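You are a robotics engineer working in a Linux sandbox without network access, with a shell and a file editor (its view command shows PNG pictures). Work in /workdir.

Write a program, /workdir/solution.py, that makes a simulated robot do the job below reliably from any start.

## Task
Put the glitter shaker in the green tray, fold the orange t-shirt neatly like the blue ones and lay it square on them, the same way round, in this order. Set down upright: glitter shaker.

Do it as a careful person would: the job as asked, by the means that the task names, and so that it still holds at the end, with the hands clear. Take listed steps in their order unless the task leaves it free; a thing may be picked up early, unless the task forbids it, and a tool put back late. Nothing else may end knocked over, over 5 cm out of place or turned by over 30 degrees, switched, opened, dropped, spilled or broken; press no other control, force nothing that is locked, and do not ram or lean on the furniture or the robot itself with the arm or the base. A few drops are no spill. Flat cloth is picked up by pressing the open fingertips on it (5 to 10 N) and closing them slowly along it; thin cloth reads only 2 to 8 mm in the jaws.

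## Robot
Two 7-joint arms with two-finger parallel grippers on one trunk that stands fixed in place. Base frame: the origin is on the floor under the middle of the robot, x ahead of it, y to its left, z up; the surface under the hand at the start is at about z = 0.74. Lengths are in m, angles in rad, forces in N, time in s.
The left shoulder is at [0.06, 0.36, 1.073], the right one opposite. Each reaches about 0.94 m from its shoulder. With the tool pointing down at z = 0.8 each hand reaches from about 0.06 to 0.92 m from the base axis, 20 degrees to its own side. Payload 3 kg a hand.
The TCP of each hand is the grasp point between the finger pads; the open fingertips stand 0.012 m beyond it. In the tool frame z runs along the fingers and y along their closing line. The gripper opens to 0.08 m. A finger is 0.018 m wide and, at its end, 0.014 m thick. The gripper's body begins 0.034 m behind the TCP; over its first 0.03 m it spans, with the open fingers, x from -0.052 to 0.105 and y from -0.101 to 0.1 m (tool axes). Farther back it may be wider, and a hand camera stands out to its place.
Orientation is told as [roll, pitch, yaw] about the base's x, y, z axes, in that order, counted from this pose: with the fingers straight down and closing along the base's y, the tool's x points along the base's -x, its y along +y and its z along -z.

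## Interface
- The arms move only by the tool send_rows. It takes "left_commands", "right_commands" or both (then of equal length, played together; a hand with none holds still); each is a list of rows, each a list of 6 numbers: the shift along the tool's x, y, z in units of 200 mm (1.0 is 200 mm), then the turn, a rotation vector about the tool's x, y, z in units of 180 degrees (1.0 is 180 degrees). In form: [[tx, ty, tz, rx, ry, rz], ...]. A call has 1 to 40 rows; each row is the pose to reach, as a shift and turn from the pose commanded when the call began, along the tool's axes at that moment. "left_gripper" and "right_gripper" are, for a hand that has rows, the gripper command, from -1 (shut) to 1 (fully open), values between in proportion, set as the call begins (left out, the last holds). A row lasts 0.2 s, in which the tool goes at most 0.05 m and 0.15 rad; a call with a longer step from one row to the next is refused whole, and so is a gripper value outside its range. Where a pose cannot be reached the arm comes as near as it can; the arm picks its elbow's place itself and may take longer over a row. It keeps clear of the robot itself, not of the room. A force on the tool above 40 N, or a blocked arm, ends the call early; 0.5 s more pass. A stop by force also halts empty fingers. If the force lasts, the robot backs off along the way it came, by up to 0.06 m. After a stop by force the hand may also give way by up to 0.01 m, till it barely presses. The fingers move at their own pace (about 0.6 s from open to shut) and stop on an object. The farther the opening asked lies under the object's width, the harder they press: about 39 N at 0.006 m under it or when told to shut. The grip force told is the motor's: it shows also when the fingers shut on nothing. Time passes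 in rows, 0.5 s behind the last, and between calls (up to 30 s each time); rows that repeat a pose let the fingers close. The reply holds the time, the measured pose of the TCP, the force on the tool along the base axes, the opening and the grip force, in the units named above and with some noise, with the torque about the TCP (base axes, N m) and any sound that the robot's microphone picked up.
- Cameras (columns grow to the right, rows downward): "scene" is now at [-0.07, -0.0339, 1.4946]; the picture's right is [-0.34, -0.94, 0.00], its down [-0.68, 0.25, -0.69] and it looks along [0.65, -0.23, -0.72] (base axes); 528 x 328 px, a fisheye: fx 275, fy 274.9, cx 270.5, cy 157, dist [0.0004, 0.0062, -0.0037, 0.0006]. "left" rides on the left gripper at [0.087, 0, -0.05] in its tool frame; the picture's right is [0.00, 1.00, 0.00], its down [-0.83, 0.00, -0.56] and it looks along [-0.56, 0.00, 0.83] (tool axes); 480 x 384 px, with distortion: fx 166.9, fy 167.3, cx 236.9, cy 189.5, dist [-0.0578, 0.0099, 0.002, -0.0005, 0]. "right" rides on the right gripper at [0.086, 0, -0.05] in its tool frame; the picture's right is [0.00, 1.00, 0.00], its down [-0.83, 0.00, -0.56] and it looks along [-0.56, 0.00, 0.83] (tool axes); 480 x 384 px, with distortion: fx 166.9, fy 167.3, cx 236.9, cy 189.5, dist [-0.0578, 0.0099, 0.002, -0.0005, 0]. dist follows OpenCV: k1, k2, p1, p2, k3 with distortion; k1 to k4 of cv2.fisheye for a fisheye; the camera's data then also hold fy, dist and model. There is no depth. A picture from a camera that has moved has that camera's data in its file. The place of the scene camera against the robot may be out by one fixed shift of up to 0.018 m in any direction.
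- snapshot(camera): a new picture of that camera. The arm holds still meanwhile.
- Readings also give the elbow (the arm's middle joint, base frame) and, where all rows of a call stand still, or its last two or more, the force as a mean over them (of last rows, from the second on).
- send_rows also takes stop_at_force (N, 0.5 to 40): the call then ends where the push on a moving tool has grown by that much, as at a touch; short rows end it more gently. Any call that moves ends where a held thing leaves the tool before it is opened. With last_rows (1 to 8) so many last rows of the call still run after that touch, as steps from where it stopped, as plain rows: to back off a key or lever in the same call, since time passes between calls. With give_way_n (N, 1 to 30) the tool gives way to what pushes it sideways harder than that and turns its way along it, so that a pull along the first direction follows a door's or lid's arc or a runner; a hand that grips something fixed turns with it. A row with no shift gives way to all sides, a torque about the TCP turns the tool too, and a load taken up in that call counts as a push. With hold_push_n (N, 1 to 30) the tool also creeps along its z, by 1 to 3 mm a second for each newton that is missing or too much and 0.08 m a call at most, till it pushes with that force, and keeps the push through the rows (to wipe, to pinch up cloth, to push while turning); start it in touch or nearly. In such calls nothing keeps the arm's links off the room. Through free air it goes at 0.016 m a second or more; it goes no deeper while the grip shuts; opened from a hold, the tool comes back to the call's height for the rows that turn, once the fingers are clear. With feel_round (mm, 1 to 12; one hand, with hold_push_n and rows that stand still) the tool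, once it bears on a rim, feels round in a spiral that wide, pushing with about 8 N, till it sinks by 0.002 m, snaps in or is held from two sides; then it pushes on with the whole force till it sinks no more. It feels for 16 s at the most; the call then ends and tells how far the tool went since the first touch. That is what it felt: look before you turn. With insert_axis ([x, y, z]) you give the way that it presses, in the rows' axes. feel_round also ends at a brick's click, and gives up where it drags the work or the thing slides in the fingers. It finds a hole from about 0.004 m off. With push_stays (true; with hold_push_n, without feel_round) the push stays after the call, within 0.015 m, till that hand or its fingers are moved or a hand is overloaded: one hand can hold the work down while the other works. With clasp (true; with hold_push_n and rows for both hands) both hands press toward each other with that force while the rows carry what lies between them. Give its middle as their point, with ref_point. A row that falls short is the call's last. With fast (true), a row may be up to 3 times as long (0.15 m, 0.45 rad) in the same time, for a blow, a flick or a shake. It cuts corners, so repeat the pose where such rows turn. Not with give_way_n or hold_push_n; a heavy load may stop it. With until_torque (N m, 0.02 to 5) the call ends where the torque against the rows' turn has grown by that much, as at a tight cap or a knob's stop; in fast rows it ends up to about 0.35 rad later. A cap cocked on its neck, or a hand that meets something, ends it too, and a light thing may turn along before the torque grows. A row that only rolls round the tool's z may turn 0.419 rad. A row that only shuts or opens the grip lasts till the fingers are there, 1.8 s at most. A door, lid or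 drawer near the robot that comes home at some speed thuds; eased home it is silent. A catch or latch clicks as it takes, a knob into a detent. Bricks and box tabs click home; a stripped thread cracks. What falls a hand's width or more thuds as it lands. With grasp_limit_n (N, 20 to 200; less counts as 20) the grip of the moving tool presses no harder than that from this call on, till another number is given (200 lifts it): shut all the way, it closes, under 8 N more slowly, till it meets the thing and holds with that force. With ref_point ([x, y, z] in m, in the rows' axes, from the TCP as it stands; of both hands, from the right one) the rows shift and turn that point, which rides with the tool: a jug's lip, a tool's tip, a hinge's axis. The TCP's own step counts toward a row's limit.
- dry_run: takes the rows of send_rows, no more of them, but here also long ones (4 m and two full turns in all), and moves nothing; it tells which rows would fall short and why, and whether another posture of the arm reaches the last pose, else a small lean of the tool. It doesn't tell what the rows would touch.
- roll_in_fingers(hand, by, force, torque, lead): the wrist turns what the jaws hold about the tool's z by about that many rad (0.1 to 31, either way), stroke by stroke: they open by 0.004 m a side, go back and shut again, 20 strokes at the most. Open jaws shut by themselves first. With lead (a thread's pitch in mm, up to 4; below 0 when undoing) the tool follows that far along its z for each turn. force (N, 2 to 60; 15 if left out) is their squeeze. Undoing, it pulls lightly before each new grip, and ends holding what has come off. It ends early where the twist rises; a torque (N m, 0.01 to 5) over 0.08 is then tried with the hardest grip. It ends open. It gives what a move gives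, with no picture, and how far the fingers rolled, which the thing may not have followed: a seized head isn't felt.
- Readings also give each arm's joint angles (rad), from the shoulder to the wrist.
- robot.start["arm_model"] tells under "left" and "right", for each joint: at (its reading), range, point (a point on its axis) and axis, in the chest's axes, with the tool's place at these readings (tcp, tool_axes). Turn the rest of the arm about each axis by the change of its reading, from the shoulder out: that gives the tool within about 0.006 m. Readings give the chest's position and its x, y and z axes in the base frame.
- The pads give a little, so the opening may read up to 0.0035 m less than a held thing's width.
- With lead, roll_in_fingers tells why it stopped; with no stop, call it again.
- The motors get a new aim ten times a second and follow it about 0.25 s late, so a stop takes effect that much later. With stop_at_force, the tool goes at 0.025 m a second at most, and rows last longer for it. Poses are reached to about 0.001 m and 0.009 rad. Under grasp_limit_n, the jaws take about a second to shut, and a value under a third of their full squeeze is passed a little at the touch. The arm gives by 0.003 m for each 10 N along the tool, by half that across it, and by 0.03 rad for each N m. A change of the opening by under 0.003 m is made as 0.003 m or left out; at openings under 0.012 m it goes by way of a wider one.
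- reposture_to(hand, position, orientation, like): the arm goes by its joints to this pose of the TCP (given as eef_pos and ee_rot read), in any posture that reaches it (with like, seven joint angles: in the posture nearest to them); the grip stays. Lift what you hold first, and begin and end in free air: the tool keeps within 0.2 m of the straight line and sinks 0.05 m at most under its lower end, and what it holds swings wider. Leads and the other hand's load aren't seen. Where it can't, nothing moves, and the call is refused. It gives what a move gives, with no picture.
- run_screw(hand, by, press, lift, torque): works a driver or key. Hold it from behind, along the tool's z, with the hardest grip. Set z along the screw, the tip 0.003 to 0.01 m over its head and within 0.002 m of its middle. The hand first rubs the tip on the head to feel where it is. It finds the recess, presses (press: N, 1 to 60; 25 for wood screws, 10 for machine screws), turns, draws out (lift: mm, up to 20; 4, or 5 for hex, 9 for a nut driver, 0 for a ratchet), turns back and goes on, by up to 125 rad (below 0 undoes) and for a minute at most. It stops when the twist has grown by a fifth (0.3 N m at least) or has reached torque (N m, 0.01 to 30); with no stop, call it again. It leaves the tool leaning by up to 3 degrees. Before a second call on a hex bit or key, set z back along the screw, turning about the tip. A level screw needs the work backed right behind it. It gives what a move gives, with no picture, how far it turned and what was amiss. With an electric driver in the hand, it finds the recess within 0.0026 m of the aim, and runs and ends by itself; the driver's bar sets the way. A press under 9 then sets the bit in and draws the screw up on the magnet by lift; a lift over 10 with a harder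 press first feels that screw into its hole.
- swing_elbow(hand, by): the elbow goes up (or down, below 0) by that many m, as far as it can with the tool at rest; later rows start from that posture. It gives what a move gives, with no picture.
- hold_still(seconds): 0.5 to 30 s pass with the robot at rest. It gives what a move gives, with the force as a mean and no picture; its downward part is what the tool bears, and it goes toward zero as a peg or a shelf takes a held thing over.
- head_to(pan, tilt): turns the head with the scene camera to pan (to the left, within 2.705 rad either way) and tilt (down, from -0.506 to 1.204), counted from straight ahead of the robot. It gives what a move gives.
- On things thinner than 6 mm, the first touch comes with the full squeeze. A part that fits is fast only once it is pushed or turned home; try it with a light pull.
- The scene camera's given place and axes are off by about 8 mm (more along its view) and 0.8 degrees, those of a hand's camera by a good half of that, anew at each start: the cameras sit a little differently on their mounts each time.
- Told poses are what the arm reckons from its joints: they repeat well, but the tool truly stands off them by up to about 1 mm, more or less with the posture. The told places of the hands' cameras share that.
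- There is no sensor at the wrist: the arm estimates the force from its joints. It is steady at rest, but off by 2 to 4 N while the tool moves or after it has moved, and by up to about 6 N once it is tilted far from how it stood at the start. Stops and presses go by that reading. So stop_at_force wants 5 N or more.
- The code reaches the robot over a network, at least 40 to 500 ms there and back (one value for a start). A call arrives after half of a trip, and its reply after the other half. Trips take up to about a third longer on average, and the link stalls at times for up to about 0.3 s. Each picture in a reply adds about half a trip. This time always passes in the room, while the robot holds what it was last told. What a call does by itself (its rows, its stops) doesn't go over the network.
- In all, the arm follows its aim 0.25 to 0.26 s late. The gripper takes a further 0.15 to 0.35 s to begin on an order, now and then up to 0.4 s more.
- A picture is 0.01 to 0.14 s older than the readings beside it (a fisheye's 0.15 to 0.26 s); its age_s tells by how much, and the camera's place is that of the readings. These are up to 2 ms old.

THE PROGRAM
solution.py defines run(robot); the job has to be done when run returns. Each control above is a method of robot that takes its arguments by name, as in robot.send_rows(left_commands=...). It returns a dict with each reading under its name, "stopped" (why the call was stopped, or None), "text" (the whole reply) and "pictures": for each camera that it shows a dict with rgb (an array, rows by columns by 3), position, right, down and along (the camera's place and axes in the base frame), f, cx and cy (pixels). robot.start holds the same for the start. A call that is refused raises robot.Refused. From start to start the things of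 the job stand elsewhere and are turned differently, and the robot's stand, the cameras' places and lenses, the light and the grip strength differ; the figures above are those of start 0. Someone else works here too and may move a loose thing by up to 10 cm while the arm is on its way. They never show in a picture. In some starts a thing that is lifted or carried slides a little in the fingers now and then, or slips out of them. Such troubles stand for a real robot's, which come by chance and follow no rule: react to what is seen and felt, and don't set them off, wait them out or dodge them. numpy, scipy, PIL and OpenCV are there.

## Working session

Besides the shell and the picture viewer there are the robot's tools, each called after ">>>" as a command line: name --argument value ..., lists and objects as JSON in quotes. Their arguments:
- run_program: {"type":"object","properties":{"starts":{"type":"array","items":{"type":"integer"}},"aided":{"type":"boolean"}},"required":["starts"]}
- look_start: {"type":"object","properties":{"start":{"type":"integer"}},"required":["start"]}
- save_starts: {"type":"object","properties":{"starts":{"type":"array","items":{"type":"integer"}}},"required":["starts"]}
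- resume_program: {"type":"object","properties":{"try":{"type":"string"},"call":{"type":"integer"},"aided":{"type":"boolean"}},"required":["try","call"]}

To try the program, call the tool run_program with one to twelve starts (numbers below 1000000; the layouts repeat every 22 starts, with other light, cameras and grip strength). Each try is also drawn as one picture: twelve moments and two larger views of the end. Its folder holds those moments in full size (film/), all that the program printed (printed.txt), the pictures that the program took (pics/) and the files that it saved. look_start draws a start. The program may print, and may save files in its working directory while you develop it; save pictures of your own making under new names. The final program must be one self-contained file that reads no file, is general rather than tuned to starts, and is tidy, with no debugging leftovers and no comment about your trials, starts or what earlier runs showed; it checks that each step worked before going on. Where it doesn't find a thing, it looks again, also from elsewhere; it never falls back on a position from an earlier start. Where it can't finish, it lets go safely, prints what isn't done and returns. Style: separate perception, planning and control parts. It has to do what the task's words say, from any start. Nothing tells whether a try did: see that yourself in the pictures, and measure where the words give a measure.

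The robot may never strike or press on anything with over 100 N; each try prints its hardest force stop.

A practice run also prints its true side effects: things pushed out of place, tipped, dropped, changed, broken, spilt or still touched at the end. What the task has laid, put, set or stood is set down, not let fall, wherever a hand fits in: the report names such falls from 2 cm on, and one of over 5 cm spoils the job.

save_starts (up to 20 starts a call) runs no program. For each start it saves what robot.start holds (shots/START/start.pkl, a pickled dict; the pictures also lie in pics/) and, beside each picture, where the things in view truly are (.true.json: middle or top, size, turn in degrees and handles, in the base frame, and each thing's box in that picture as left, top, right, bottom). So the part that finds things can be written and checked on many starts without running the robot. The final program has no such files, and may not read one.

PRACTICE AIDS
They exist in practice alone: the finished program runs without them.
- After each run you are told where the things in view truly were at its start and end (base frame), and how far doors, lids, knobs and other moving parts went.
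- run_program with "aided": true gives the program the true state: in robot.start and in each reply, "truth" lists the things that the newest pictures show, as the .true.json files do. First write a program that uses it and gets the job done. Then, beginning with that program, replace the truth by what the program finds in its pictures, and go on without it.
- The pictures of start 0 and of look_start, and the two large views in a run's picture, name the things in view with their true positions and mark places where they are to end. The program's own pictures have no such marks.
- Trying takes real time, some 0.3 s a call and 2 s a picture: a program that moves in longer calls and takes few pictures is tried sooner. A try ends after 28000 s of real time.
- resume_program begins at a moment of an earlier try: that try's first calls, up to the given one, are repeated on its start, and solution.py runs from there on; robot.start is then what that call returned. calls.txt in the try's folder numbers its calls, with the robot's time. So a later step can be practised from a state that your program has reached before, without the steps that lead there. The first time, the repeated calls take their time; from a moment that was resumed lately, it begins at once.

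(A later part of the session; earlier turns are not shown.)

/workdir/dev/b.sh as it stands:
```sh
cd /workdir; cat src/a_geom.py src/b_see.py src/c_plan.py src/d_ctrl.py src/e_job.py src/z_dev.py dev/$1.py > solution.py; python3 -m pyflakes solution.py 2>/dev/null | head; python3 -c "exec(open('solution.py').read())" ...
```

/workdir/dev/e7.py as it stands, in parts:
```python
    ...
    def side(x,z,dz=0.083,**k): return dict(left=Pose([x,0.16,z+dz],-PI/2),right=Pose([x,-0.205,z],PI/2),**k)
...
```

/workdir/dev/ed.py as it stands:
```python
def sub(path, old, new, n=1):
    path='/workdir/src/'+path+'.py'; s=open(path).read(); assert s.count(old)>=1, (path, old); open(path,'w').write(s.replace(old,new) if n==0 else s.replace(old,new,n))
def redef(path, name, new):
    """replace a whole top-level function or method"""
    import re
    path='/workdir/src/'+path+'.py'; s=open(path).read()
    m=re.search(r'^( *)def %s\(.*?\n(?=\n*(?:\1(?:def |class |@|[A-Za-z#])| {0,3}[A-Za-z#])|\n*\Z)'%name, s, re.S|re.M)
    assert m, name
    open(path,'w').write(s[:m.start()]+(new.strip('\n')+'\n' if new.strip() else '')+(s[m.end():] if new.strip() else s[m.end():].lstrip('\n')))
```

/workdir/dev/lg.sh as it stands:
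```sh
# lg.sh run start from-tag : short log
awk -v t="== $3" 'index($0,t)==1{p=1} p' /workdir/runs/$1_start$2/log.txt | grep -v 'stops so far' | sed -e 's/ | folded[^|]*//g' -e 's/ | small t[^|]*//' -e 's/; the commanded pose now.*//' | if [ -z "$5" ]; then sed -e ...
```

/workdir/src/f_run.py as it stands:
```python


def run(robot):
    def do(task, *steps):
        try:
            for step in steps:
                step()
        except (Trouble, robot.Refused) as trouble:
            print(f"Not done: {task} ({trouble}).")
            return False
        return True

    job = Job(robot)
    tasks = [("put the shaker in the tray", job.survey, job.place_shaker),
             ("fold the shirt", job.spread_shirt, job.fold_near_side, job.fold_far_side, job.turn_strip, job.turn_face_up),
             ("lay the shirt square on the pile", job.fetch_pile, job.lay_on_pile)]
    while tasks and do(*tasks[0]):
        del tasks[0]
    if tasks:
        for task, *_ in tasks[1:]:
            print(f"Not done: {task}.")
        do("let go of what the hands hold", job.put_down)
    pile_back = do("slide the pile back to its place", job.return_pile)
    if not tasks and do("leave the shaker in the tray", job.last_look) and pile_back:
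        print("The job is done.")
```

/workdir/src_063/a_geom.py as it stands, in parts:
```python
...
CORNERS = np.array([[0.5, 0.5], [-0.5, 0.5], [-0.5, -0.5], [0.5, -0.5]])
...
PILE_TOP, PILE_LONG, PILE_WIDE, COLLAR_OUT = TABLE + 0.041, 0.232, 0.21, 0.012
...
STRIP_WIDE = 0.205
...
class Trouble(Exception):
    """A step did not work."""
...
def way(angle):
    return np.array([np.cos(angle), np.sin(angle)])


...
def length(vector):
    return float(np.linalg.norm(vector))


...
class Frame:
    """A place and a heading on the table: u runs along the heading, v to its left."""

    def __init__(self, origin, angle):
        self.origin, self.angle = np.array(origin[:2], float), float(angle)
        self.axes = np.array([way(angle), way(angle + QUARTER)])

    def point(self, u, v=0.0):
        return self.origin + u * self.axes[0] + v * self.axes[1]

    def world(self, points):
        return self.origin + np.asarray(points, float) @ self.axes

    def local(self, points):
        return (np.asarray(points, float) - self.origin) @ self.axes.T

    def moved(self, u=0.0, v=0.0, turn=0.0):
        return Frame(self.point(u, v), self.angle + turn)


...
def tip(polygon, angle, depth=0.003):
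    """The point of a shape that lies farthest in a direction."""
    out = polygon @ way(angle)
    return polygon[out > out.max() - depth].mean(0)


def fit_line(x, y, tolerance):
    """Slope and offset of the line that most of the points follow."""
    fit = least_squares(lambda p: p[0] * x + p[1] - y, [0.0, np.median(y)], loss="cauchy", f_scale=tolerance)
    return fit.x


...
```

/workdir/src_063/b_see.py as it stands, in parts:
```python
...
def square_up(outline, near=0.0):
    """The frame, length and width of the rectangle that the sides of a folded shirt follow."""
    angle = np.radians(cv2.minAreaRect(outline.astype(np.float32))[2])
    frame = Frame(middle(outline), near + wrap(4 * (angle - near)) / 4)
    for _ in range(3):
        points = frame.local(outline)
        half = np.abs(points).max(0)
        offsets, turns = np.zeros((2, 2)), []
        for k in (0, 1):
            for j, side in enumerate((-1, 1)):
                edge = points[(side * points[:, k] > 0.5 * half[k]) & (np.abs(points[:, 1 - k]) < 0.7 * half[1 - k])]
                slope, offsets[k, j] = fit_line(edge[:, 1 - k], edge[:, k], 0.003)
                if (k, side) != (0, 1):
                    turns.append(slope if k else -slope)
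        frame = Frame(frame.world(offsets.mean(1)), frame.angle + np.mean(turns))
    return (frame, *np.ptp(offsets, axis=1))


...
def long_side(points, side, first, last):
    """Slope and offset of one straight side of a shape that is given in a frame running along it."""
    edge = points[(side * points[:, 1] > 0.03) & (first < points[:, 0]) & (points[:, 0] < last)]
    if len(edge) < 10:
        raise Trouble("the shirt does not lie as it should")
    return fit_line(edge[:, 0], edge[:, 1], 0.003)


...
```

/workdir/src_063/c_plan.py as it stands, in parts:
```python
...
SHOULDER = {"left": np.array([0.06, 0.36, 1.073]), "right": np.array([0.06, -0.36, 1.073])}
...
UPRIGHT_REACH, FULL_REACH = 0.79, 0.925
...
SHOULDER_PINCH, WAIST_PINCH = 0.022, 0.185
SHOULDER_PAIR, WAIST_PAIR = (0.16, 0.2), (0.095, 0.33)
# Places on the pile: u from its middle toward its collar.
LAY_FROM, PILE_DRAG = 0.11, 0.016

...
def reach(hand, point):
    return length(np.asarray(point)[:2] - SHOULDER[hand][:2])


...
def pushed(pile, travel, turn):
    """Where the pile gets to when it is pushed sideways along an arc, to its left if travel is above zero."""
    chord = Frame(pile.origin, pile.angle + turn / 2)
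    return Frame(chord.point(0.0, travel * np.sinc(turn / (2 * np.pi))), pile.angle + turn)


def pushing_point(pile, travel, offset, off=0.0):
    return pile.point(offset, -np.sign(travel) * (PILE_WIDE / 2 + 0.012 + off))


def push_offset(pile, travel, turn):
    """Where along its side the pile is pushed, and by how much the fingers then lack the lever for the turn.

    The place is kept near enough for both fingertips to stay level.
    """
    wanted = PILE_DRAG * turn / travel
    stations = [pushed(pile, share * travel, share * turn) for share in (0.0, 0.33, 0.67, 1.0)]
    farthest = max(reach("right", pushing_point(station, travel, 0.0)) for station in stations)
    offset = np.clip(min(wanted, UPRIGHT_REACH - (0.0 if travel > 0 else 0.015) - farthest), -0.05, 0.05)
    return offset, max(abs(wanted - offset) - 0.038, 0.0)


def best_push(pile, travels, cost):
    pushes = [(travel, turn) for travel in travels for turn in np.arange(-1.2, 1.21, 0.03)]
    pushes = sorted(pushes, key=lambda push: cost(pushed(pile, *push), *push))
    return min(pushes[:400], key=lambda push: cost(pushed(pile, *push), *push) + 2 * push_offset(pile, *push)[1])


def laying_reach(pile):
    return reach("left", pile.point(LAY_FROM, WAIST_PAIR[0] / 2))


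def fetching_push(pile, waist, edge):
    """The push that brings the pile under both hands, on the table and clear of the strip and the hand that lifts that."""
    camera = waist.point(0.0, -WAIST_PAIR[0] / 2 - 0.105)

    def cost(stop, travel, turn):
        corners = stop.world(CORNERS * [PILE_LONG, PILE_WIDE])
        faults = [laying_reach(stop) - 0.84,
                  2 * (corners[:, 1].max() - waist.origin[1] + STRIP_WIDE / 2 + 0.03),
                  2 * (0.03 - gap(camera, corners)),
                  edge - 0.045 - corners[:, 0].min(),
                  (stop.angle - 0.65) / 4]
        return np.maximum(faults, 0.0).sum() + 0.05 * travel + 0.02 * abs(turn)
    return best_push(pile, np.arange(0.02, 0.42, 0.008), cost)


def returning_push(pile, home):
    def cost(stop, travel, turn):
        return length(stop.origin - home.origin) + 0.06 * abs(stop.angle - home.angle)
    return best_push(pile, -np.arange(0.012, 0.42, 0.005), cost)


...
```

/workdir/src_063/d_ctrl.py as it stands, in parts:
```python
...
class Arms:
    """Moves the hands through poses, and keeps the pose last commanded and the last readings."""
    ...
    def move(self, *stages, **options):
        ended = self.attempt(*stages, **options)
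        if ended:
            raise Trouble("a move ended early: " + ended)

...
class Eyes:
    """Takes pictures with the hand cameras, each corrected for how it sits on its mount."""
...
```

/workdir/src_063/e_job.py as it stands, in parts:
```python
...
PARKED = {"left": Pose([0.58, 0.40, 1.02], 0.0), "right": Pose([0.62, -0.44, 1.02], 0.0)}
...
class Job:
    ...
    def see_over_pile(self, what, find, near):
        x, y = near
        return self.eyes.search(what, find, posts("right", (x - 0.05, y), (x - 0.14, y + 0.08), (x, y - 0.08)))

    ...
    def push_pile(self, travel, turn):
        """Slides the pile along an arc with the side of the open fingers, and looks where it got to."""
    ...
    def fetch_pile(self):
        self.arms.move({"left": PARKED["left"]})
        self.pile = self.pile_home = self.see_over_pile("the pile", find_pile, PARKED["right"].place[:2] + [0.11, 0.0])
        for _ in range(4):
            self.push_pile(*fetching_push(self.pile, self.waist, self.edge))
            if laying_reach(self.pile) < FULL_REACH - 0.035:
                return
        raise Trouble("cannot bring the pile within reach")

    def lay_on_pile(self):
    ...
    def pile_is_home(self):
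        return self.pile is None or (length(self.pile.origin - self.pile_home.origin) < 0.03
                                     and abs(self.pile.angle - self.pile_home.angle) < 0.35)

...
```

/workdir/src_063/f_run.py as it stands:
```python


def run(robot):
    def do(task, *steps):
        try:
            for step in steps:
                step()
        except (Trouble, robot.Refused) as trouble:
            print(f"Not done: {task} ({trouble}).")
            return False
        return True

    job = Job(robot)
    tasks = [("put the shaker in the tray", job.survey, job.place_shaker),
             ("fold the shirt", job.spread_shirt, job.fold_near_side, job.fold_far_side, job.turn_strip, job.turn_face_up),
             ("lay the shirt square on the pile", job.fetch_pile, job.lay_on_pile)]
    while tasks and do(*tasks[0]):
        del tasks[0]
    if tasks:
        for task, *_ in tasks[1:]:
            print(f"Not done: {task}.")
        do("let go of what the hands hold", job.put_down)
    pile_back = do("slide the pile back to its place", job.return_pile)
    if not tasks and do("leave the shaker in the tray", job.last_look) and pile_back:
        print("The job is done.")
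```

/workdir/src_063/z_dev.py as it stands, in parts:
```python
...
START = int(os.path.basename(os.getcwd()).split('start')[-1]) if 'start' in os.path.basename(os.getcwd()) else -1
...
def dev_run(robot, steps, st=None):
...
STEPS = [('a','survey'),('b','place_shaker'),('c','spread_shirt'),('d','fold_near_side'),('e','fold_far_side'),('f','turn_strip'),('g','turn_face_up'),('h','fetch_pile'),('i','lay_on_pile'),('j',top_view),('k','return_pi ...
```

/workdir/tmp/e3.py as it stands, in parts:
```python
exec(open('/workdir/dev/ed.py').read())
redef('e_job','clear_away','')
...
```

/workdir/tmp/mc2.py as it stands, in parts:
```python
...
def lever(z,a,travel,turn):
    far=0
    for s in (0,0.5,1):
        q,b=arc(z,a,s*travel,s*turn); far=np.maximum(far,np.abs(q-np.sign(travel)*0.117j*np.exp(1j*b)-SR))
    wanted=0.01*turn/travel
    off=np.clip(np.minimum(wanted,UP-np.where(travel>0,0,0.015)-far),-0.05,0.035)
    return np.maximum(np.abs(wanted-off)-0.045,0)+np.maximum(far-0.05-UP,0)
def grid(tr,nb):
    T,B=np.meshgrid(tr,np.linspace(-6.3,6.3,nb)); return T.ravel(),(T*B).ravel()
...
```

```bash
cd /workdir; sed -i 's/np.where(travel>0,0,0.015)/np.where(travel>0,0,0.035)/' tmp/mc2.py; python3 tmp/mc2.py 0.89 0 0.0 0.81 v;  python3 tmp/mc2.py 0.89 1 0.0 0.81 v; W=150 bash dev/lg.sh 067 13 h 60 | sed -n '22,32p'
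```

```text
['0.89', '0', '0.0', '0.81'] multi 0.1 fail 0.014 back multi 0.036 back fail 0.03 either 0.036 over max 0.072 gap min -0.044
[[  0.826  -0.354 -29.946   0.51    0.085   5.      1.009  -1.314  -0.239  -0.022   4.      0.06   33.542]
 [  0.833  -0.37  -28.079   0.51    0.085   5.      0.994   1.445  -0.226  -0.02    4.      0.046  28.58 ]
 [  0.833  -0.391 -18.938   0.51    0.085   4.      0.886  39.448  -0.125  -0.016   4.      0.136  64.926]
 [  0.826  -0.461 -22.903   0.51    0.085   2.      0.884  40.891  -0.109   0.013   4.      0.103  35.997]
 [  0.806  -0.392 -28.348   0.51    0.085   3.      0.885  39.115  -0.118  -0.007   4.      0.105  40.094]
 [  0.827  -0.364 -29.217   0.56    0.085   5.      1.004   1.095  -0.183  -0.013   4.      0.072  34.03 ]
 [  0.807  -0.373 -23.553   0.51    0.085   3.      0.864  39.94   -0.1    -0.015   4.      0.063  19.8  ]
 [  0.778  -0.377 -28.215   0.51    0.085   2.      0.887  37.342  -0.101   0.021   4.      0.052  18.136]
 [  0.811  -0.457 -27.355   0.56    0.085   4.      0.885  35.444  -0.06   -0.005   4.      0.06   19.604]
 [  0.815  -0.372 -23.519   0.51    0.085   4.      0.869  38.824  -0.11   -0.027   4.      0.077  25.211]
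 [  0.819  -0.373 -22.798   0.51    0.085   5.      0.977  -1.824  -0.199  -0.017   3.      0.029  19.453]
 [  0.822  -0.449 -12.237   0.51    0.083   1.      0.885  41.247  -0.102   0.027   4.      0.052   6.532]
 [  0.835  -0.378 -17.704   0.51    0.085   5.      0.96   -1.239  -0.185  -0.023   3.      0.025  19.353]
 [  0.79   -0.33  -29.432   0.56    0.085   4.      0.875  32.867  -0.064  -0.044   4.      0.047  20.631]
 [  0.808  -0.33  -24.442   0.51    0.085   4.      0.883  31.638  -0.12   -0.039   4.      0.045  20.9  ]
 [  0.8    -0.417 -24.511   0.51    0.085   1.      0.888  41.49   -0.106   0.028   4.      0.075  27.06 ]
 [  0.835  -0.535 -22.936   0.51    0.04    5.      0.898  34.838  -0.102  -0.01    1.      0.009  13.641]
 [  0.814  -0.38  -27.006   0.56    0.085   5.      0.948  -0.355  -0.122  -0.014   4.      0.054  17.048]]
['0.89', '1', '0.0', '0.81'] multi 0.21 fail 0.008 back multi 0.14 back fail 0.012 either 0.016 over max 0.072 gap min -0.044
[[  0.826  -0.354 -29.946   0.51    0.085   5.      0.989  -1.184  -0.202   0.009   4.      0.052  27.896]
 [  0.833  -0.37  -28.079   0.51    0.085   5.      0.962   4.237  -0.175   0.006   4.      0.03   24.874]
 [  0.779  -0.522 -23.446   0.51    0.085   2.      0.835  29.966  -0.02    0.035   4.      0.049  13.569]
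 [  0.833  -0.391 -18.938   0.51    0.085   4.      0.875  39.731  -0.102   0.005   4.      0.052  23.87 ]
 [  0.827  -0.364 -29.217   0.56    0.085   5.      0.982   1.103  -0.148   0.011   4.      0.042  28.262]
 [  0.819  -0.373 -22.798   0.51    0.085   4.      0.885  40.434  -0.126  -0.018   4.      0.069  33.135]
 [  0.79   -0.33  -29.432   0.56    0.085   4.      0.875  32.867  -0.064  -0.044   4.      0.047  20.631]
 [  0.835  -0.535 -22.936   0.51    0.04    5.      0.898  34.838  -0.102  -0.01    1.      0.009  13.641]]
  24 t54 n13 r[0.8616, -0.2099, 0.8345] F[3.9, 1.1, 0.7] w0.0799
  25 t57 n6 r[0.8612, -0.2103, 0.7746] F[1.5, 1.1, 0.6] w0.0799
  26 t63 n11 r[0.8416, -0.3437, 0.7674] F[4.4, 1.1, -0.8] w0.0799
  27 t65 n4 r[0.8554, -0.3227, 0.8869] F[3.3, 1.4, -0.6] w0.0799
  28 t67 n8 r[0.7255, -0.4409, 1.0302] F[0.5, -0.1, 0.9] w0.0799
  29 PIC h4r
  30 t70 n11 r[0.798, -0.2886, 0.8194] F[2.8, -0.3, 0.0] w0.0799
  31 t73 n6 r[0.7982, -0.2891, 0.7602] F[2.8, -1.6, 2.4] w0.0799
  32 t80 n19 r[0.6872, -0.3998, 0.7564] F[4.3, 2.1, -0.7] w0.0799
  33 t82 n4 r[0.6833, -0.3755, 0.8758] F[3.8, 0.6, -0.4] w0.0799
  34 t86 n14 r[0.7174, -0.5039, 1.0304] F[0.8, 0.7, 0.2] w0.0799
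```

```bash
cd /workdir; cat > tmp/e4.py <<'EOF'
exec(open('/workdir/dev/ed.py').read())
sub('a_geom','return np.array([np.cos(angle), np.sin(angle)])','return np.stack([np.cos(angle), np.sin(angle)], -1)')
sub('a_geom','return float(np.linalg.norm(vector))','return np.linalg.norm(vector, axis=-1)')
sub('a_geom','''    """A place and a heading on the table: u runs along the heading, v to its left."""''','''    """A place and a heading on the table, or an array of such: u runs along the heading, v to its left."""''')
sub('a_geom','self.origin, self.angle = np.array(origin[:2], float), float(angle)','self.origin, self.angle = np.array(origin, float)[..., :2], angle')
sub('a_geom','return self.origin + u * self.axes[0] + v * self.axes[1]','return self.origin + np.expand_dims(u, -1) * self.axes[0] + np.expand_dims(v, -1) * self.axes[1]')
sub('a_geom','''    out = polygon @ way(angle)
''','''    if not len(polygon):
        raise Trouble("a corner is not where it should be")
    out = polygon @ way(angle)
''')
sub('a_geom','''    fit = least_squares(lambda p: p[0] * x + p[1] - y, [0.0, np.median(y)], loss="cauchy", f_scale=tolerance)
    return fit.x
''','''    if len(x) < 10:
        raise Trouble("an edge is not where it should be")
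    return least_squares(lambda p: p[0] * x + p[1] - y, [0.0, np.median(y)], loss="cauchy", f_scale=tolerance).x
''')
sub('b_see','''    if len(edge) < 10:
        raise Trouble("the shirt does not lie as it should")
    return fit_line(edge[:, 0]''','''    return fit_line(edge[:, 0]''')
sub('b_see','raise Trouble("the shirt does not lie as it should")','raise Trouble("the collar is not where it should be")')
sub('c_plan','return length(np.asarray(point)[:2] - SHOULDER[hand][:2])','return length(point - SHOULDER[hand][:2])')
sub('c_plan','LAY_FROM, PILE_DRAG = 0.11, 0.016','''LAY_FROM = 0.11
# A push that is PILE_DRAG * bend off the middle bends the pile's path by that much; the open fingers span the rest.
PILE_DRAG, SHARPEST_BEND, FINGER_LEVER = 0.01, 6.3, 0.045''')
redef('c_plan','push_offset','''
def push_offset(pile, travel, turn):
    """Where along its side the pile is pushed, and by how much the fingers then lack the lever for the turn.

    The place is kept near enough for both fingertips to stay low.
    """
    wanted = PILE_DRAG * turn / travel
    stations = [pushed(pile, share * travel, share * turn) for share in (0.0, 0.33, 0.67, 1.0)]
    farthest = np.max([reach("right", pushing_point(station, travel, 0.0)) for station in stations], 0)
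    room = UPRIGHT_REACH + np.where(travel > 0, 0.02, -0.015) - farthest
    offset = np.clip(np.minimum(wanted, room), -0.05, 0.035)
    return offset, np.maximum(abs(wanted - offset) - FINGER_LEVER, 0.0) + np.maximum(offset - room, 0.0)
''')
redef('c_plan','best_push','''
def push_choices(pile, travels, bends):
    """Travels and turns of a fan of pushes, with the effort of each."""
    travel, bend = (grid.ravel() for grid in np.meshgrid(travels, np.linspace(-SHARPEST_BEND, SHARPEST_BEND, bends)))
    turn = travel * bend
    return travel, turn, 0.03 + 0.05 * abs(travel) + 0.02 * abs(turn) + 3 * push_offset(pile, travel, turn)[1]


def best_push(pile, side, cost):
    """The travel and turn with which the cheapest plan begins, of those of one or two pushes toward one side."""
    def finish(start, spacing, bends):
        travel, turn, effort = push_choices(start, side * np.arange(0.015, 0.42, spacing), bends)
        return travel, turn, effort + cost(pushed(start, travel, turn))

    travel, turn, effort = push_choices(pile, side * np.arange(0.03, 0.3, 0.03), 13)
    halfway = pushed(pile, travel[:, None], turn[:, None])
    plans = np.c_[finish(pile, 0.005, 85), (travel, turn, effort + finish(halfway, 0.012, 25)[2].min(1))]
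    return plans[:2, np.argmin(plans[2])]
''')
redef('c_plan','fetching_push','''
def fetching_push(pile, waist, edge):
    """The push that brings the pile under both hands, on the table and clear of the strip and the hand on that."""
    camera = waist.point(0.0, -WAIST_PAIR[0] / 2 - 0.105)

    def cost(stop):
        corners = np.array([stop.point(u, v) for u, v in CORNERS * [PILE_LONG, PILE_WIDE]])
        along, across = abs(((camera - stop.origin) * stop.axes).sum(-1))
        faults = [laying_reach(stop) - 0.84,
                  2 * (corners[..., 1].max(0) - waist.origin[1] + STRIP_WIDE / 2 + 0.03),
                  2 * (0.03 - np.maximum(along - PILE_LONG / 2, across - PILE_WIDE / 2)),
                  edge - 0.045 - corners[..., 0].min(0),
                  (stop.angle - 0.65) / 4]
        return np.maximum(faults, 0.0).sum(0)
    return best_push(pile, 1, cost)
''')
redef('c_plan','returning_push','''
def returning_push(pile, home):
    return best_push(pile, -1, lambda stop: 2 * length(stop.origin - home.origin) + 0.12 * abs(stop.angle - home.angle))
''')
sub('e_job','''        for _ in range(3):
            if not self.pile_is_home():''','''        for _ in range(4):
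            if not self.pile_is_home():''')
sub('e_job','''            if laying_reach(self.pile) < FULL_REACH - 0.035:
                return
        raise Trouble("cannot bring the pile within reach")''','''            if laying_reach(self.pile) < FULL_REACH - 0.035:
                return
        if laying_reach(self.pile) > FULL_REACH - 0.015:
            raise Trouble("cannot bring the pile within reach")''')
EOF
python3 tmp/e4.py; grep -n 'reach(' src/*.py | grep -v 'def \|laying\|within' | cut -c1-170
cat > tmp/mc.py <<'EOF'
exec(open('/workdir/src/a_geom.py').read()+open('/workdir/src/b_see.py').read()+open('/workdir/src/c_plan.py').read())
from multiprocessing import Pool
np.set_printoptions(precision=3,suppress=True,linewidth=150)
def real(pile,tr,tu,r):
    lack=push_offset(pile,tr,tu)[1]
    if lack>0: tu=tu-np.sign(tu)*min(abs(tu),lack*abs(tr)/PILE_DRAG)
    p=pushed(pile,tr,tu); return Frame(p.origin+r.normal(0,0.004,2),p.angle+r.normal(0,0.04))
def one(k):
    r=np.random.default_rng(k); edge=r.choice([0.51,0.56],p=[0.8,0.2]); sy=np.clip(r.normal(0.06,0.05),-0.05,0.17); wy=min(0.085,sy+r.uniform(0.24,0.33)-0.2)
    home=Frame([r.uniform(edge+0.16,0.835),max(sy-r.uniform(0.44,0.57),-0.56)],np.radians(r.uniform(-30,30)))
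    waist=Frame([0.06+np.sqrt(0.855**2-(wy-0.08+0.36)**2)-WAIST_PINCH,wy],0); pile=home; n=0
    for n in range(1,5):
        pile=real(pile,*fetching_push(pile,waist,edge),r)
        if laying_reach(pile)<0.89: break
    rr=laying_reach(pile); stop=pile; c=stop.world(CORNERS*[PILE_LONG,PILE_WIDE]); m=0
    for m in range(1,5):
        pile=real(pile,*returning_push(pile,home),r)
        if length(pile.origin-home.origin)<0.03 and abs(pile.angle-home.angle)<0.35: break
    return (*home.origin,np.degrees(home.angle),edge,wy,n,rr,np.degrees(stop.angle),edge-c[:,0].min(),wy-STRIP_WIDE/2-c[:,1].max(),m,length(pile.origin-home.origin),np.degrees(pile.angle-home.angle))
with Pool(2) as p: R=np.array(p.map(one,range(400)))
bad=(R[:,6]>0.91); bb=(R[:,11]>0.042)|(abs(R[:,12])>26)
print('multi',(R[:,5]>1).mean(),'fail',bad.mean(),'back multi',(R[:,10]>1).mean(),'back fail',bb.mean(),'either',(bad|bb).mean(),'over max %.3f'%R[:,8].max(),'gap min %.3f'%R[~bad,9].min(),'gap<0',(R[:,9]<0).mean())
print(R[bad|bb|(R[:,9]<0)][:25])
EOF
time python3 tmp/mc.py; python3 tmp/q.py | cut -c1-150
```

```text
src/c_plan.py:109:    spots = [spot for spot in spots if max(reach(hand, spot) for hand in HANDS) < UPRIGHT_REACH]
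src/c_plan.py:218:    while reach("left", shirt.world(sleeve)) > 0.845 and sleeve[1] < -0.18:
src/c_plan.py:248:        if reach("right", stop.point(TURN_PRESS)) < 0.845 and max(-along, out) > 0.13:
src/c_plan.py:297:    farthest = np.max([reach("right", pushing_point(station, travel, 0.0)) for station in stations], 0)
src/c_plan.py:323:    return reach("left", pile.point(LAY_FROM, WAIST_PAIR[0] / 2))
src/e_job.py:97:            hand = "left" if reach("left", foot) < UPRIGHT_REACH + 0.005 else "right"
multi 0.145 fail 0.0125 back multi 0.1075 back fail 0.0125 either 0.02 over max 0.054 gap min -0.022 gap<0 0.02
[[  0.826  -0.354 -29.946   0.51    0.085   4.      0.976  11.783  -0.179   0.023   2.      0.025  17.96 ]
 [  0.753  -0.296 -19.66    0.51    0.085   3.      0.875  30.713  -0.089  -0.003   1.      0.017   2.081]
 [  0.833  -0.37  -28.079   0.51    0.085   4.      0.962  13.208  -0.169   0.012   2.      0.023  18.869]
 [  0.833  -0.391 -18.938   0.51    0.085   4.      0.893  39.626  -0.128  -0.007   4.      0.097  47.992]
 [  0.806  -0.392 -28.348   0.51    0.085   4.      0.893  34.97   -0.117  -0.003   2.      0.002  15.267]
 [  0.827  -0.364 -29.217   0.56    0.085   4.      0.957  19.296  -0.115   0.01    4.      0.069  30.132]
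 [  0.793  -0.445 -14.419   0.56    0.085   2.      0.839  33.471   0.025   0.041   4.      0.049   6.062]
 [  0.807  -0.373 -23.553   0.51    0.085   3.      0.873  40.001  -0.106  -0.007   2.      0.01   10.046]
 [  0.778  -0.377 -28.215   0.51    0.085   1.      0.89   39.785  -0.103   0.031   4.      0.043   9.821]
 [  0.815  -0.372 -23.519   0.51    0.085   4.      0.876  38.872  -0.113  -0.018   2.      0.013  10.689]
 [  0.819  -0.337 -10.765   0.51    0.085   3.      0.876  37.892  -0.103  -0.002   1.      0.006   8.2  ]
 [  0.819  -0.373 -22.798   0.51    0.085   4.      0.962   8.185  -0.174   0.004   1.      0.01   15.282]
 [  0.835  -0.378 -17.704   0.51    0.085   4.      0.912  28.912  -0.141  -0.024   4.      0.076  27.035]
 [  0.79   -0.33  -29.432   0.56    0.085   4.      0.906  25.467  -0.079  -0.022   2.      0.02   16.501]]
0 [ 0.717 -0.494] -2 -> [ 0.658 -0.234] 28 reach 0.839 [0.02 0.  ] 0.00 | back [0. 0.] 0 [0.02 0.  ] 0.00
1 [ 0.696 -0.366] 6 -> [ 0.657 -0.227] 25 reach 0.840 [0.022 0.   ] 0.00 | back [0. 0.] 0 [0.022 0.   ] 0.00
2 [ 0.714 -0.385] 7 -> [ 0.665 -0.213] 24 reach 0.839 [0.016 0.   ] 0.00 | back [0. 0.] 0 [0.016 0.   ] 0.00
3 [ 0.805 -0.464] -4 -> [ 0.725 -0.207] 39 reach 0.856 [0.027 0.   ] 0.07 | back [0. 0.] 0 [0.022 0.   ] 0.02
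4 [ 0.768 -0.453] 30 -> [ 0.653 -0.248] 30 reach 0.839 [0. 0.] 0.02 | back [0. 0.] 0 [0. 0.] 0.00
5 [ 0.823 -0.435] 2 -> [ 0.741 -0.203] 37 reach 0.872 [0.019 0.   ] 0.13 | back [-0. -0.] 0 [0.016 0.   ] 0.00
6 [ 0.722 -0.44 ] -17 -> [ 0.688 -0.21 ] 34 reach 0.836 [0.035 0.   ] 0.00 | back [0. 0.] 0 [0.035 0.   ] 0.00
7 [ 0.716 -0.449] -2 -> [ 0.666 -0.211] 25 reach 0.837 [0.019 0.   ] 0.00 | back [0. 0.] 0 [0.019 0.   ] 0.00
8 [ 0.679 -0.483] 11 -> [ 0.627 -0.218] 11 reach 0.839 [0. 0.] 0.00 | back [0. 0.] 0 [0. 0.] 0.00
9 [ 0.767 -0.55 ] 27 -> [ 0.65  -0.248] 16 reach 0.866 [-0.006  0.   ] 0.10 | back [0. 0.] 0 [-0.006  0.   ] 0.00
10 [ 0.799 -0.515] 2 -> [ 0.701 -0.241] 37 reach 0.858 [0.019 0.   ] 0.12 | back [0. 0.] 0 [0.021 0.   ] 0.00
11 [ 0.674 -0.477] 8 -> [ 0.632 -0.211] 10 reach 0.840 [0.002 0.   ] 0.00 | back [0. 0.] 0 [0.002 0.   ] 0.00
12 [ 0.768 -0.466] -7 -> [ 0.698 -0.207] 37 reach 0.836 [0.029 0.   ] 0.00 | back [0. 0.] 0 [0.029 0.   ] 0.00
13 [ 0.746 -0.501] -12 -> [ 0.689 -0.22 ] 36 reach 0.839 [0.029 0.   ] 0.00 | back [0. 0.] 0 [0.029 0.   ] 0.00
14 [ 0.778 -0.506] 0 -> [ 0.692 -0.197] 31 reach 0.839 [0.016 0.   ] 0.00 | back [0. 0.] 0 [0.016 0.   ] 0.00
15 [ 0.751 -0.495] 19 -> [ 0.65  -0.218] 21 reach 0.836 [0.002 0.   ] 0.00 | back [0. 0.] 0 [0.002 0.   ] 0.00
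16 [ 0.777 -0.394] -15 -> [ 0.741 -0.209] 37 reach 0.874 [0.035 0.   ] 0.00 | back [0. 0.] 0 [0.023 0.   ] 0.12
17 [ 0.755 -0.427] -15 -> [ 0.71  -0.195] 37 reach 0.840 [0.035 0.   ] 0.00 | back [0. 0.] 0 [0.035 0.   ] 0.05
18 [ 0.682 -0.472] -6 -> [ 0.651 -0.216] 20 reach 0.838 [0.018 0.   ] 0.00 | back [0. 0.] 0 [0.018 0.   ] 0.00
19 [ 0.736 -0.483] -23 -> [ 0.701 -0.204] 38 reach 0.837 [0.035 0.   ] 0.00 | back [0. 0.] 0 [0.035 0.   ] 0.05
20 [ 0.704 -0.528] -21 -> [ 0.67  -0.237] 34 reach 0.837 [0.031 0.   ] 0.00 | back [0. 0.] 0 [0.031 0.   ] 0.00
21 [ 0.785 -0.48 ] -1 -> [ 0.715 -0.26 ] 37 reach 0.881 [0.029 0.   ] 0.01 | back [0. 0.] 0 [0.029 0.   ] 0.00
real	1m1.089s
user	1m34.479s
sys	0m23.014s
```

```bash
cd /workdir; (sed 's/^def run(/def real_run(/' src/f_run.py; cat <<'EOF'
NOTES = []
def true(job):
    T = job.arms.robot.last['things'] or []
    b = sorted([t for t in T if 'blue' in t['name']], key=lambda t: -t['centre'][2])
    return [Frame(t['centre'], np.radians(t['yaw'] + 90)) for t in b]
_push = Job.push_pile
def push(self, travel, turn):
    _push(self, travel, turn); b = true(self)
    NOTES.append('%.2f/%.2f>%s %d r%.3f sh%s' % (travel, turn, b[0].origin, np.degrees(b[0].angle), laying_reach(b[0]), (1000 * b[0].local(b[-1].origin)).round()))
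Job.push_pile = push
def spoil(job):
    job.arms.move({"left": PARKED["left"]})
    job.pile = job.see_over_pile("the pile", find_pile, PARKED["right"].place[:2] + [0.11, 0.0])
    job.push_pile(0.065, -0.38); job.arms.move({"right": PARKED["right"]})
INJECT = {1: 3, 2: 5, 4: 8, 8: 10}
def run(robot):
    if START in INJECT:
        _carry, n = Arms.carry, [0]
        def carry(self, *a, **k):
            _carry(self, *a, **k); n[0] += 1
            if n[0] == INJECT[START]: raise Trouble('injected')
        Arms.carry = carry; Eyes.view = _view
        real_run(robot)
    else:
        dev_run(robot, STEPS[:7] + [('x', spoil)] + STEPS[7:]); print(*NOTES, sep='\n')
EOF
) > dev/t12.py; bash dev/b.sh t12
```

```text
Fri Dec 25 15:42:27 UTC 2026
```

>>> run_program --starts '[10,12,14,21,13,7,1,2,4,8]' --aided true

```text
start 10: the program ran to its end; ended at 284 s after 128 calls; force stops 0; side effects: hs pile was pushed out of place; picture: runs/068_start10/film.png
truly, at the start (base frame, m): glitter shaker middle [0.734, -0.351, 0.766], turned 2.0 degrees; green tray top [0.616, 0.283, 0.744], turned -90.0 degrees; orange t-shirt middle [0.725, -0.001, 0.75], its own corners (two of the hem, then the upper outer ends) [[0.665, 0.096, 0.767], [0.643, 0.056, 0.742], [0.732, 0.184, 0.758], [0.685, -0.27, 0.741]], the middle of its top edge [0.691, -0.08, 0.772], 42% lying open; small tray middle [0.616, 0.283, 0.752], turned -90.0 degrees
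truly, at the end (base frame, m): glitter shaker middle [0.613, 0.285, 0.77], turned 31.0 degrees; green tray top [0.616, 0.283, 0.744], turned -90.0 degrees; orange t-shirt middle [0.692, 0.063, 0.743], its own corners (two of the hem, then the upper outer ends) [[0.508, 0.059, 0.672], [0.516, 0.017, 0.679], [0.806, -0.025, 0.741], [0.791, 0.184, 0.744]], the middle of its top edge [0.893, 0.073, 0.742], 43% lying open; folded blue t-shirt middle [0.872, -0.14, 0.771], turned -15.0 degrees; folded blue t-shirt middle [0.883, -0.14, 0.75], turned -18.0 degrees; small tray middle [0.616, 0.283, 0.752], turned -90.0 degrees
FAIL h Trouble('cannot bring the pile within reach')
0.07/-0.38>[ 0.811 -0.45 ] -10 r1.168 sh[ 11. -14.]
0.15/0.94>[ 0.768 -0.313] 46 r0.937 sh[ 8. -4.]
0.15/0.89>[ 0.849 -0.181] 68 r0.892 sh[ 2. -6.]
0.01/0.09>[ 0.86  -0.159] 72 r0.884 sh[ 3. -9.]
0.01/0.09>[ 0.872 -0.14 ] 75 r0.881 sh[  3. -11.]

start 12: the program ran to its end; ended at 347 s after 140 calls; force stops 0; side effects: hs pile was pushed out of place; picture: runs/068_start12/film.png
truly, at the start (base frame, m): glitter shaker middle [0.647, -0.236, 0.766], turned -32.0 degrees; green tray top [0.719, 0.327, 0.744], turned -82.0 degrees; orange t-shirt middle [0.766, 0.045, 0.75], its own corners (two of the hem, then the upper outer ends) [[0.702, 0.139, 0.767], [0.681, 0.098, 0.742], [0.765, 0.229, 0.758], [0.737, -0.226, 0.741]], the middle of its top edge [0.736, -0.036, 0.772], 42% lying open; small tray middle [0.719, 0.327, 0.752], turned -82.0 degrees; folded blue t-shirt middle [0.769, -0.462, 0.771], turned -97.0 degrees; folded blue t-shirt middle [0.778, -0.477, 0.75], turned -99.0 degrees
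truly, at the end (base frame, m): glitter shaker middle [0.716, 0.328, 0.77], turned -33.0 degrees; green tray top [0.719, 0.327, 0.744], turned -82.0 degrees; orange t-shirt middle [0.774, -0.409, 0.795], its own corners (two of the hem, then the upper outer ends) [[0.85, -0.425, 0.791], [0.838, -0.485, 0.785], [0.842, -0.424, 0.803], [0.842, -0.398, 0.806]], the middle of its top edge [0.875, -0.449, 0.783], 27% lying open; folded blue t-shirt middle [0.777, -0.4, 0.771], turned -107.0 degrees; small tray middle [0.719, 0.327, 0.752], turned -82.0 degrees; folded blue t-shirt middle [0.784, -0.407, 0.75], turned -106.0 degrees
DONE
0.07/-0.38>[ 0.785 -0.399] -20 r1.131 sh[ 9. -5.]
0.21/1.01>[ 0.746 -0.213] 38 r0.878 sh[ 8. -5.]
-0.20/-0.93>[ 0.777 -0.4  ] -17 r1.121 sh[ 9. -5.]

start 14: the program ran to its end; ended at 318 s after 146 calls; force stops 0; side effects: hs pile was pushed out of place; picture: runs/068_start14/film.png
truly, at the start (base frame, m): glitter shaker middle [0.788, -0.342, 0.766], turned 146.0 degrees; green tray top [0.68, 0.333, 0.744], turned -52.0 degrees; orange t-shirt middle [0.808, 0.06, 0.75], its own corners (two of the hem, then the upper outer ends) [[0.74, 0.151, 0.767], [0.721, 0.109, 0.742], [0.797, 0.245, 0.758], [0.795, -0.212, 0.741]], the middle of its top edge [0.783, -0.021, 0.772], 42% lying open; small tray middle [0.68, 0.333, 0.752], turned -52.0 degrees; folded blue t-shirt middle [0.78, -0.501, 0.771], turned -89.0 degrees
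truly, at the end (base frame, m): glitter shaker middle [0.676, 0.336, 0.77], turned -155.0 degrees; green tray top [0.68, 0.333, 0.744], turned -52.0 degrees; orange t-shirt middle [0.769, -0.443, 0.795], its own corners (two of the hem, then the upper outer ends) [[0.876, -0.448, 0.79], [0.847, -0.53, 0.789], [0.813, -0.457, 0.787], [0.835, -0.453, 0.797]], the middle of its top edge [0.881, -0.466, 0.783], 27% lying open; small tray middle [0.68, 0.333, 0.752], turned -52.0 degrees; folded blue t-shirt middle [0.782, -0.438, 0.771], turned -103.0 degrees; folded blue t-shirt middle [0.79, -0.447, 0.75], turned -105.0 degrees
DONE
0.07/-0.38>[ 0.786 -0.436] -12 r1.144 sh[ 11. -12.]
0.26/0.90>[ 0.724 -0.194] 40 r0.845 sh[ 8. -4.]
-0.26/-0.90>[ 0.782 -0.438] -13 r1.144 sh[10. -7.]

start 21: the program ran to its end; ended at 342 s after 145 calls; force stops 0; side effects: hs pile was pushed out of place; picture: runs/068_start21/film.png
truly, at the start (base frame, m): glitter shaker middle [0.656, -0.312, 0.766], turned -108.0 degrees; green tray top [0.818, 0.237, 0.744], turned -81.0 degrees; orange t-shirt middle [0.74, -0.038, 0.75], its own corners (two of the hem, then the upper outer ends) [[0.675, 0.055, 0.767], [0.655, 0.014, 0.742], [0.737, 0.146, 0.758], [0.715, -0.309, 0.741]], the middle of its top edge [0.711, -0.119, 0.772], 42% lying open; small tray middle [0.818, 0.237, 0.752], turned -81.0 degrees; folded blue t-shirt middle [0.786, -0.478, 0.771], turned -91.0 degrees; folded blue t-shirt middle [0.796, -0.488, 0.75], turned -94.0 degrees
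truly, at the end (base frame, m): glitter shaker middle [0.809, 0.241, 0.77], turned -137.0 degrees; green tray top [0.818, 0.237, 0.744], turned -81.0 degrees; orange t-shirt middle [0.78, -0.418, 0.796], its own corners (two of the hem, then the upper outer ends) [[0.869, -0.432, 0.788], [0.841, -0.479, 0.798], [0.842, -0.401, 0.809], [0.843, -0.386, 0.806]], the middle of its top edge [0.885, -0.464, 0.783], 27% lying open; folded blue t-shirt middle [0.787, -0.411, 0.771], turned -105.0 degrees; folded blue t-shirt middle [0.793, -0.418, 0.75], turned -104.0 degrees; small tray middle [0.818, 0.237, 0.752], turned -81.0 degrees
DONE
0.07/-0.38>[ 0.796 -0.412] -14 r1.138 sh[ 11. -11.]
0.18/0.92>[ 0.762 -0.246] 38 r0.910 sh[ 8. -5.]
0.01/-0.02>[ 0.749 -0.234] 40 r0.888 sh[ 9. -5.]
-0.20/-0.94>[ 0.787 -0.411] -14 r1.133 sh[ 8. -5.]

start 13: the program ran to its end; ended at 362 s after 158 calls; force stops 0; side effects: hs pile was pushed out of place; picture: runs/068_start13/film.png
truly, at the start (base frame, m): glitter shaker middle [0.63, -0.32, 0.766], turned 38.0 degrees; green tray top [0.758, 0.342, 0.744], turned -78.0 degrees; orange t-shirt middle [0.726, 0.051, 0.75], its own corners (two of the hem, then the upper outer ends) [[0.66, 0.143, 0.767], [0.64, 0.102, 0.742], [0.72, 0.236, 0.758], [0.704, -0.221, 0.741]], the middle of its top edge [0.698, -0.03, 0.772], 42% lying open; small tray middle [0.758, 0.342, 0.752], turned -78.0 degrees; folded blue t-shirt middle [0.748, -0.5, 0.771], turned -102.0 degrees; folded blue t-shirt middle [0.756, -0.514, 0.75], turned -105.0 degrees
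truly, at the end (base frame, m): glitter shaker middle [0.75, 0.343, 0.77], turned 41.0 degrees; green tray top [0.758, 0.342, 0.744], turned -78.0 degrees; orange t-shirt middle [0.757, -0.452, 0.796], its own corners (two of the hem, then the upper outer ends) [[0.852, -0.42, 0.785], [0.834, -0.515, 0.789], [0.818, -0.493, 0.789], [0.821, -0.419, 0.8]], the middle of its top edge [0.879, -0.463, 0.78], 27% lying open; folded blue t-shirt middle [0.76, -0.449, 0.771], turned -98.0 degrees; folded blue t-shirt middle [0.768, -0.462, 0.75], turned -101.0 degrees; small tray middle [0.758, 0.342, 0.752], turned -78.0 degrees
DONE
0.07/-0.38>[ 0.77  -0.437] -25 r1.153 sh[ 8. -2.]
0.18/1.13>[ 0.736 -0.278] 40 r0.902 sh[ 8. -5.]
0.08/-0.04>[ 0.683 -0.224] 43 r0.822 sh[ 7. -4.]
-0.24/-0.76>[ 0.763 -0.435] -2 r1.108 sh[ 8. -9.]
-0.01/-0.09>[ 0.76  -0.449] -8 r1.127 sh[ 10. -12.]

start 7: the program ran to its end; ended at 388 s after 148 calls; force stops 0; side effects: hs pile was pushed out of place; picture: runs/068_start7/film.png
truly, at the start (base frame, m): glitter shaker middle [0.628, -0.2, 0.766], turned -127.0 degrees; green tray top [0.749, 0.37, 0.744], turned -69.0 degrees; orange t-shirt middle [0.815, 0.041, 0.75], its own corners (two of the hem, then the upper outer ends) [[0.745, 0.131, 0.767], [0.727, 0.089, 0.742], [0.802, 0.226, 0.758], [0.804, -0.231, 0.741]], the middle of its top edge [0.79, -0.041, 0.772], 42% lying open; small tray middle [0.749, 0.37, 0.752], turned -69.0 degrees; folded blue t-shirt middle [0.714, -0.446, 0.771], turned -91.0 degrees; folded blue t-shirt middle [0.724, -0.455, 0.75], turned -94.0 degrees
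truly, at the end (base frame, m): glitter shaker middle [0.747, 0.366, 0.77], turned -125.0 degrees; green tray top [0.749, 0.37, 0.744], turned -69.0 degrees; orange t-shirt middle [0.714, -0.379, 0.795], its own corners (two of the hem, then the upper outer ends) [[0.806, -0.368, 0.787], [0.779, -0.444, 0.793], [0.763, -0.438, 0.79], [0.777, -0.382, 0.787]], the middle of its top edge [0.838, -0.408, 0.776], 30% lying open; folded blue t-shirt middle [0.717, -0.374, 0.771], turned -103.0 degrees; folded blue t-shirt middle [0.724, -0.387, 0.75], turned -105.0 degrees; small tray middle [0.749, 0.37, 0.752], turned -69.0 degrees
DONE
0.07/-0.38>[ 0.722 -0.379] -14 r1.061 sh[ 10. -11.]
0.18/0.89>[ 0.68  -0.216] 36 r0.829 sh[ 9. -5.]
-0.18/-0.81>[ 0.717 -0.374] -13 r1.053 sh[ 10. -11.]

start 1: the program ran to its end; ended at 108 s after 49 calls; force stops 0; side effects: none; picture: runs/068_start1/film.png
truly, at the start (base frame, m): glitter shaker middle [0.626, -0.147, 0.766], turned 40.0 degrees; green tray top [0.696, 0.459, 0.744], turned -90.0 degrees; orange t-shirt middle [0.681, 0.139, 0.75], its own corners (two of the hem, then the upper outer ends) [[0.613, 0.23, 0.767], [0.594, 0.188, 0.742], [0.671, 0.324, 0.757], [0.665, -0.133, 0.741]], the middle of its top edge [0.654, 0.058, 0.772], 42% lying open; folded blue t-shirt middle [0.697, -0.363, 0.771], turned -82.0 degrees; folded blue t-shirt middle [0.711, -0.364, 0.75], turned -85.0 degrees; small tray middle [0.696, 0.459, 0.752], turned -90.0 degrees
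truly, at the end (base frame, m): glitter shaker middle [0.689, 0.456, 0.77], turned 11.0 degrees; green tray top [0.696, 0.459, 0.744], turned -90.0 degrees; orange t-shirt middle [0.679, 0.037, 0.761], its own corners (two of the hem, then the upper outer ends) [[0.665, -0.231, 0.742], [0.652, -0.173, 0.76], [0.62, 0.165, 0.811], [0.696, 0.099, 0.741]], the middle of its top edge [0.734, 0.241, 0.743], 27% lying open; folded blue t-shirt middle [0.697, -0.363, 0.771], turned -82.0 degrees; folded blue t-shirt middle [0.711, -0.364, 0.75], turned -85.0 degrees; small tray middle [0.696, 0.459, 0.752], turned -90.0 degrees
Not done: fold the shirt (injected).
Not done: lay the shirt square on the pile.

start 2: the program ran to its end; ended at 100 s after 52 calls; force stops 0; side effects: none; picture: runs/068_start2/film.png
truly, at the start (base frame, m): glitter shaker middle [0.601, -0.095, 0.766], turned 126.0 degrees; green tray top [0.816, 0.404, 0.744], turned -93.0 degrees; orange t-shirt middle [0.703, 0.163, 0.75], its own corners (two of the hem, then the upper outer ends) [[0.64, 0.257, 0.767], [0.619, 0.216, 0.742], [0.704, 0.347, 0.758], [0.672, -0.108, 0.741]], the middle of its top edge [0.672, 0.083, 0.772], 42% lying open; folded blue t-shirt middle [0.715, -0.383, 0.771], turned -82.0 degrees; small tray middle [0.816, 0.404, 0.752], turned -93.0 degrees; folded blue t-shirt middle [0.728, -0.383, 0.75], turned -84.0 degrees
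truly, at the end (base frame, m): glitter shaker middle [0.807, 0.403, 0.77], turned 126.0 degrees; orange t-shirt middle [0.637, 0.047, 0.731], its own corners (two of the hem, then the upper outer ends) [[0.803, -0.205, 0.742], [0.503, -0.21, 0.688], [0.481, 0.162, 0.596], [0.889, 0.163, 0.741]], the middle of its top edge [0.627, 0.263, 0.744], 83% lying open; folded blue t-shirt middle [0.715, -0.383, 0.771], turned -82.0 degrees; folded blue t-shirt middle [0.728, -0.383, 0.75], turned -84.0 degrees
Not done: fold the shirt (injected).
Not done: lay the shirt square on the pile.

start 4: the program ran to its end; ended at 197 s after 83 calls; force stops 0; side effects: none; picture: runs/068_start4/film.png
truly, at the start (base frame, m): glitter shaker middle [0.614, -0.151, 0.766], turned -164.0 degrees; green tray top [0.773, 0.347, 0.744], turned -77.0 degrees; orange t-shirt middle [0.79, 0.103, 0.75], its own corners (two of the hem, then the upper outer ends) [[0.739, 0.204, 0.767], [0.713, 0.166, 0.742], [0.813, 0.286, 0.758], [0.728, -0.162, 0.741]], the middle of its top edge [0.75, 0.027, 0.772], 42% lying open; folded blue t-shirt middle [0.77, -0.452, 0.771], turned -61.0 degrees; small tray middle [0.773, 0.347, 0.752], turned -77.0 degrees; folded blue t-shirt middle [0.782, -0.453, 0.75], turned -64.0 degrees
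truly, at the end (base frame, m): glitter shaker middle [0.77, 0.345, 0.77], turned -165.0 degrees; green tray top [0.773, 0.347, 0.744], turned -77.0 degrees; orange t-shirt middle [0.709, 0.007, 0.775], its own corners (two of the hem, then the upper outer ends) [[0.73, 0.065, 0.741], [0.739, -0.046, 0.741], [0.754, 0.013, 0.753], [0.727, 0.096, 0.782]], the middle of its top edge [0.652, 0.009, 0.787], 15% lying open; small tray middle [0.773, 0.347, 0.752], turned -77.0 degrees; folded blue t-shirt middle [0.77, -0.452, 0.771], turned -61.0 degrees; folded blue t-shirt middle [0.782, -0.453, 0.75], turned -64.0 degrees
strip [0.62337194 0.26130873] -87.50428565365007 0.18797865870349637
strip [0.58825321 0.2235636 ] -41.610010340795576 0.18887924040177675
Not done: fold the shirt (injected).
Not done: lay the shirt square on the pile.

start 8: the program crashed; ended at 205 s after 91 calls; force stops 0; side effects: hs pile was pushed out of place; picture: runs/068_start8/film.png
truly, at the start (base frame, m): glitter shaker middle [0.596, -0.227, 0.766], turned -88.0 degrees; green tray top [0.737, 0.363, 0.744], turned -104.0 degrees; orange t-shirt middle [0.788, 0.057, 0.75], its own corners (two of the hem, then the upper outer ends) [[0.714, 0.143, 0.767], [0.698, 0.1, 0.742], [0.766, 0.24, 0.758], [0.79, -0.216, 0.741]], the middle of its top edge [0.767, -0.026, 0.772], 42% lying open; small tray middle [0.737, 0.363, 0.752], turned -104.0 degrees; folded blue t-shirt middle [0.677, -0.481, 0.771], turned -78.0 degrees; folded blue t-shirt middle [0.691, -0.48, 0.75], turned -81.0 degrees
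truly, at the end (base frame, m): glitter shaker middle [0.731, 0.361, 0.77], turned -69.0 degrees; green tray top [0.737, 0.363, 0.744], turned -104.0 degrees; orange t-shirt middle [0.685, 0.089, 0.741], its own corners (two of the hem, then the upper outer ends) [[0.505, 0.09, 0.665], [0.514, 0.01, 0.67], [0.785, 0.135, 0.751], [0.776, 0.214, 0.745]], the middle of its top edge [0.889, 0.106, 0.742], 46% lying open; folded blue t-shirt middle [0.618, -0.23, 0.771], turned -72.0 degrees; folded blue t-shirt middle [0.631, -0.226, 0.75], turned -74.0 degrees; small tray middle [0.737, 0.363, 0.752], turned -104.0 degrees
strip [0.6280875  0.25010687] -90.28725706907152 0.1914988281694151
strip [0.58452884 0.20194162] -41.04852888543588 0.19302698162351628
strip [0.64578647 0.0747233 ] 3.853820359304515 0.19413213042371258
Traceback (most recent call last):
  File "solution.py", line 1410, in run
    real_run(robot)
    ~~~~~~~~^^^^^^^
  File "solution.py", line 1379, in real_run
    while tasks and do(*tasks[0]):
                    ~~^^^^^^^^^^^
  File "solution.py", line 1369, in do
    step()
    ~~~~^^
  File "solution.py", line 1230, in fetch_pile
    self.push_pile(*fetching_push(self.pile, self.waist, self.edge))
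    ~~~~~~~~~~~~~~^^^^^^^^^^^^^^^^^^^^^^^^^^^^^^^^^^^^^^^^^^^^^^^^^^
  File "solution.py", line 1395, in push
    _push(self, travel, turn); b = true(self)
                                   ~~~~^^^^^^
  File "solution.py", line 1390, in true
    T = job.arms.robot.last['things'] or []
        ~~~~~~~~~~~~~~~~~~~^^^^^^^^^^
TypeError: 'function' object is not subscriptable
```

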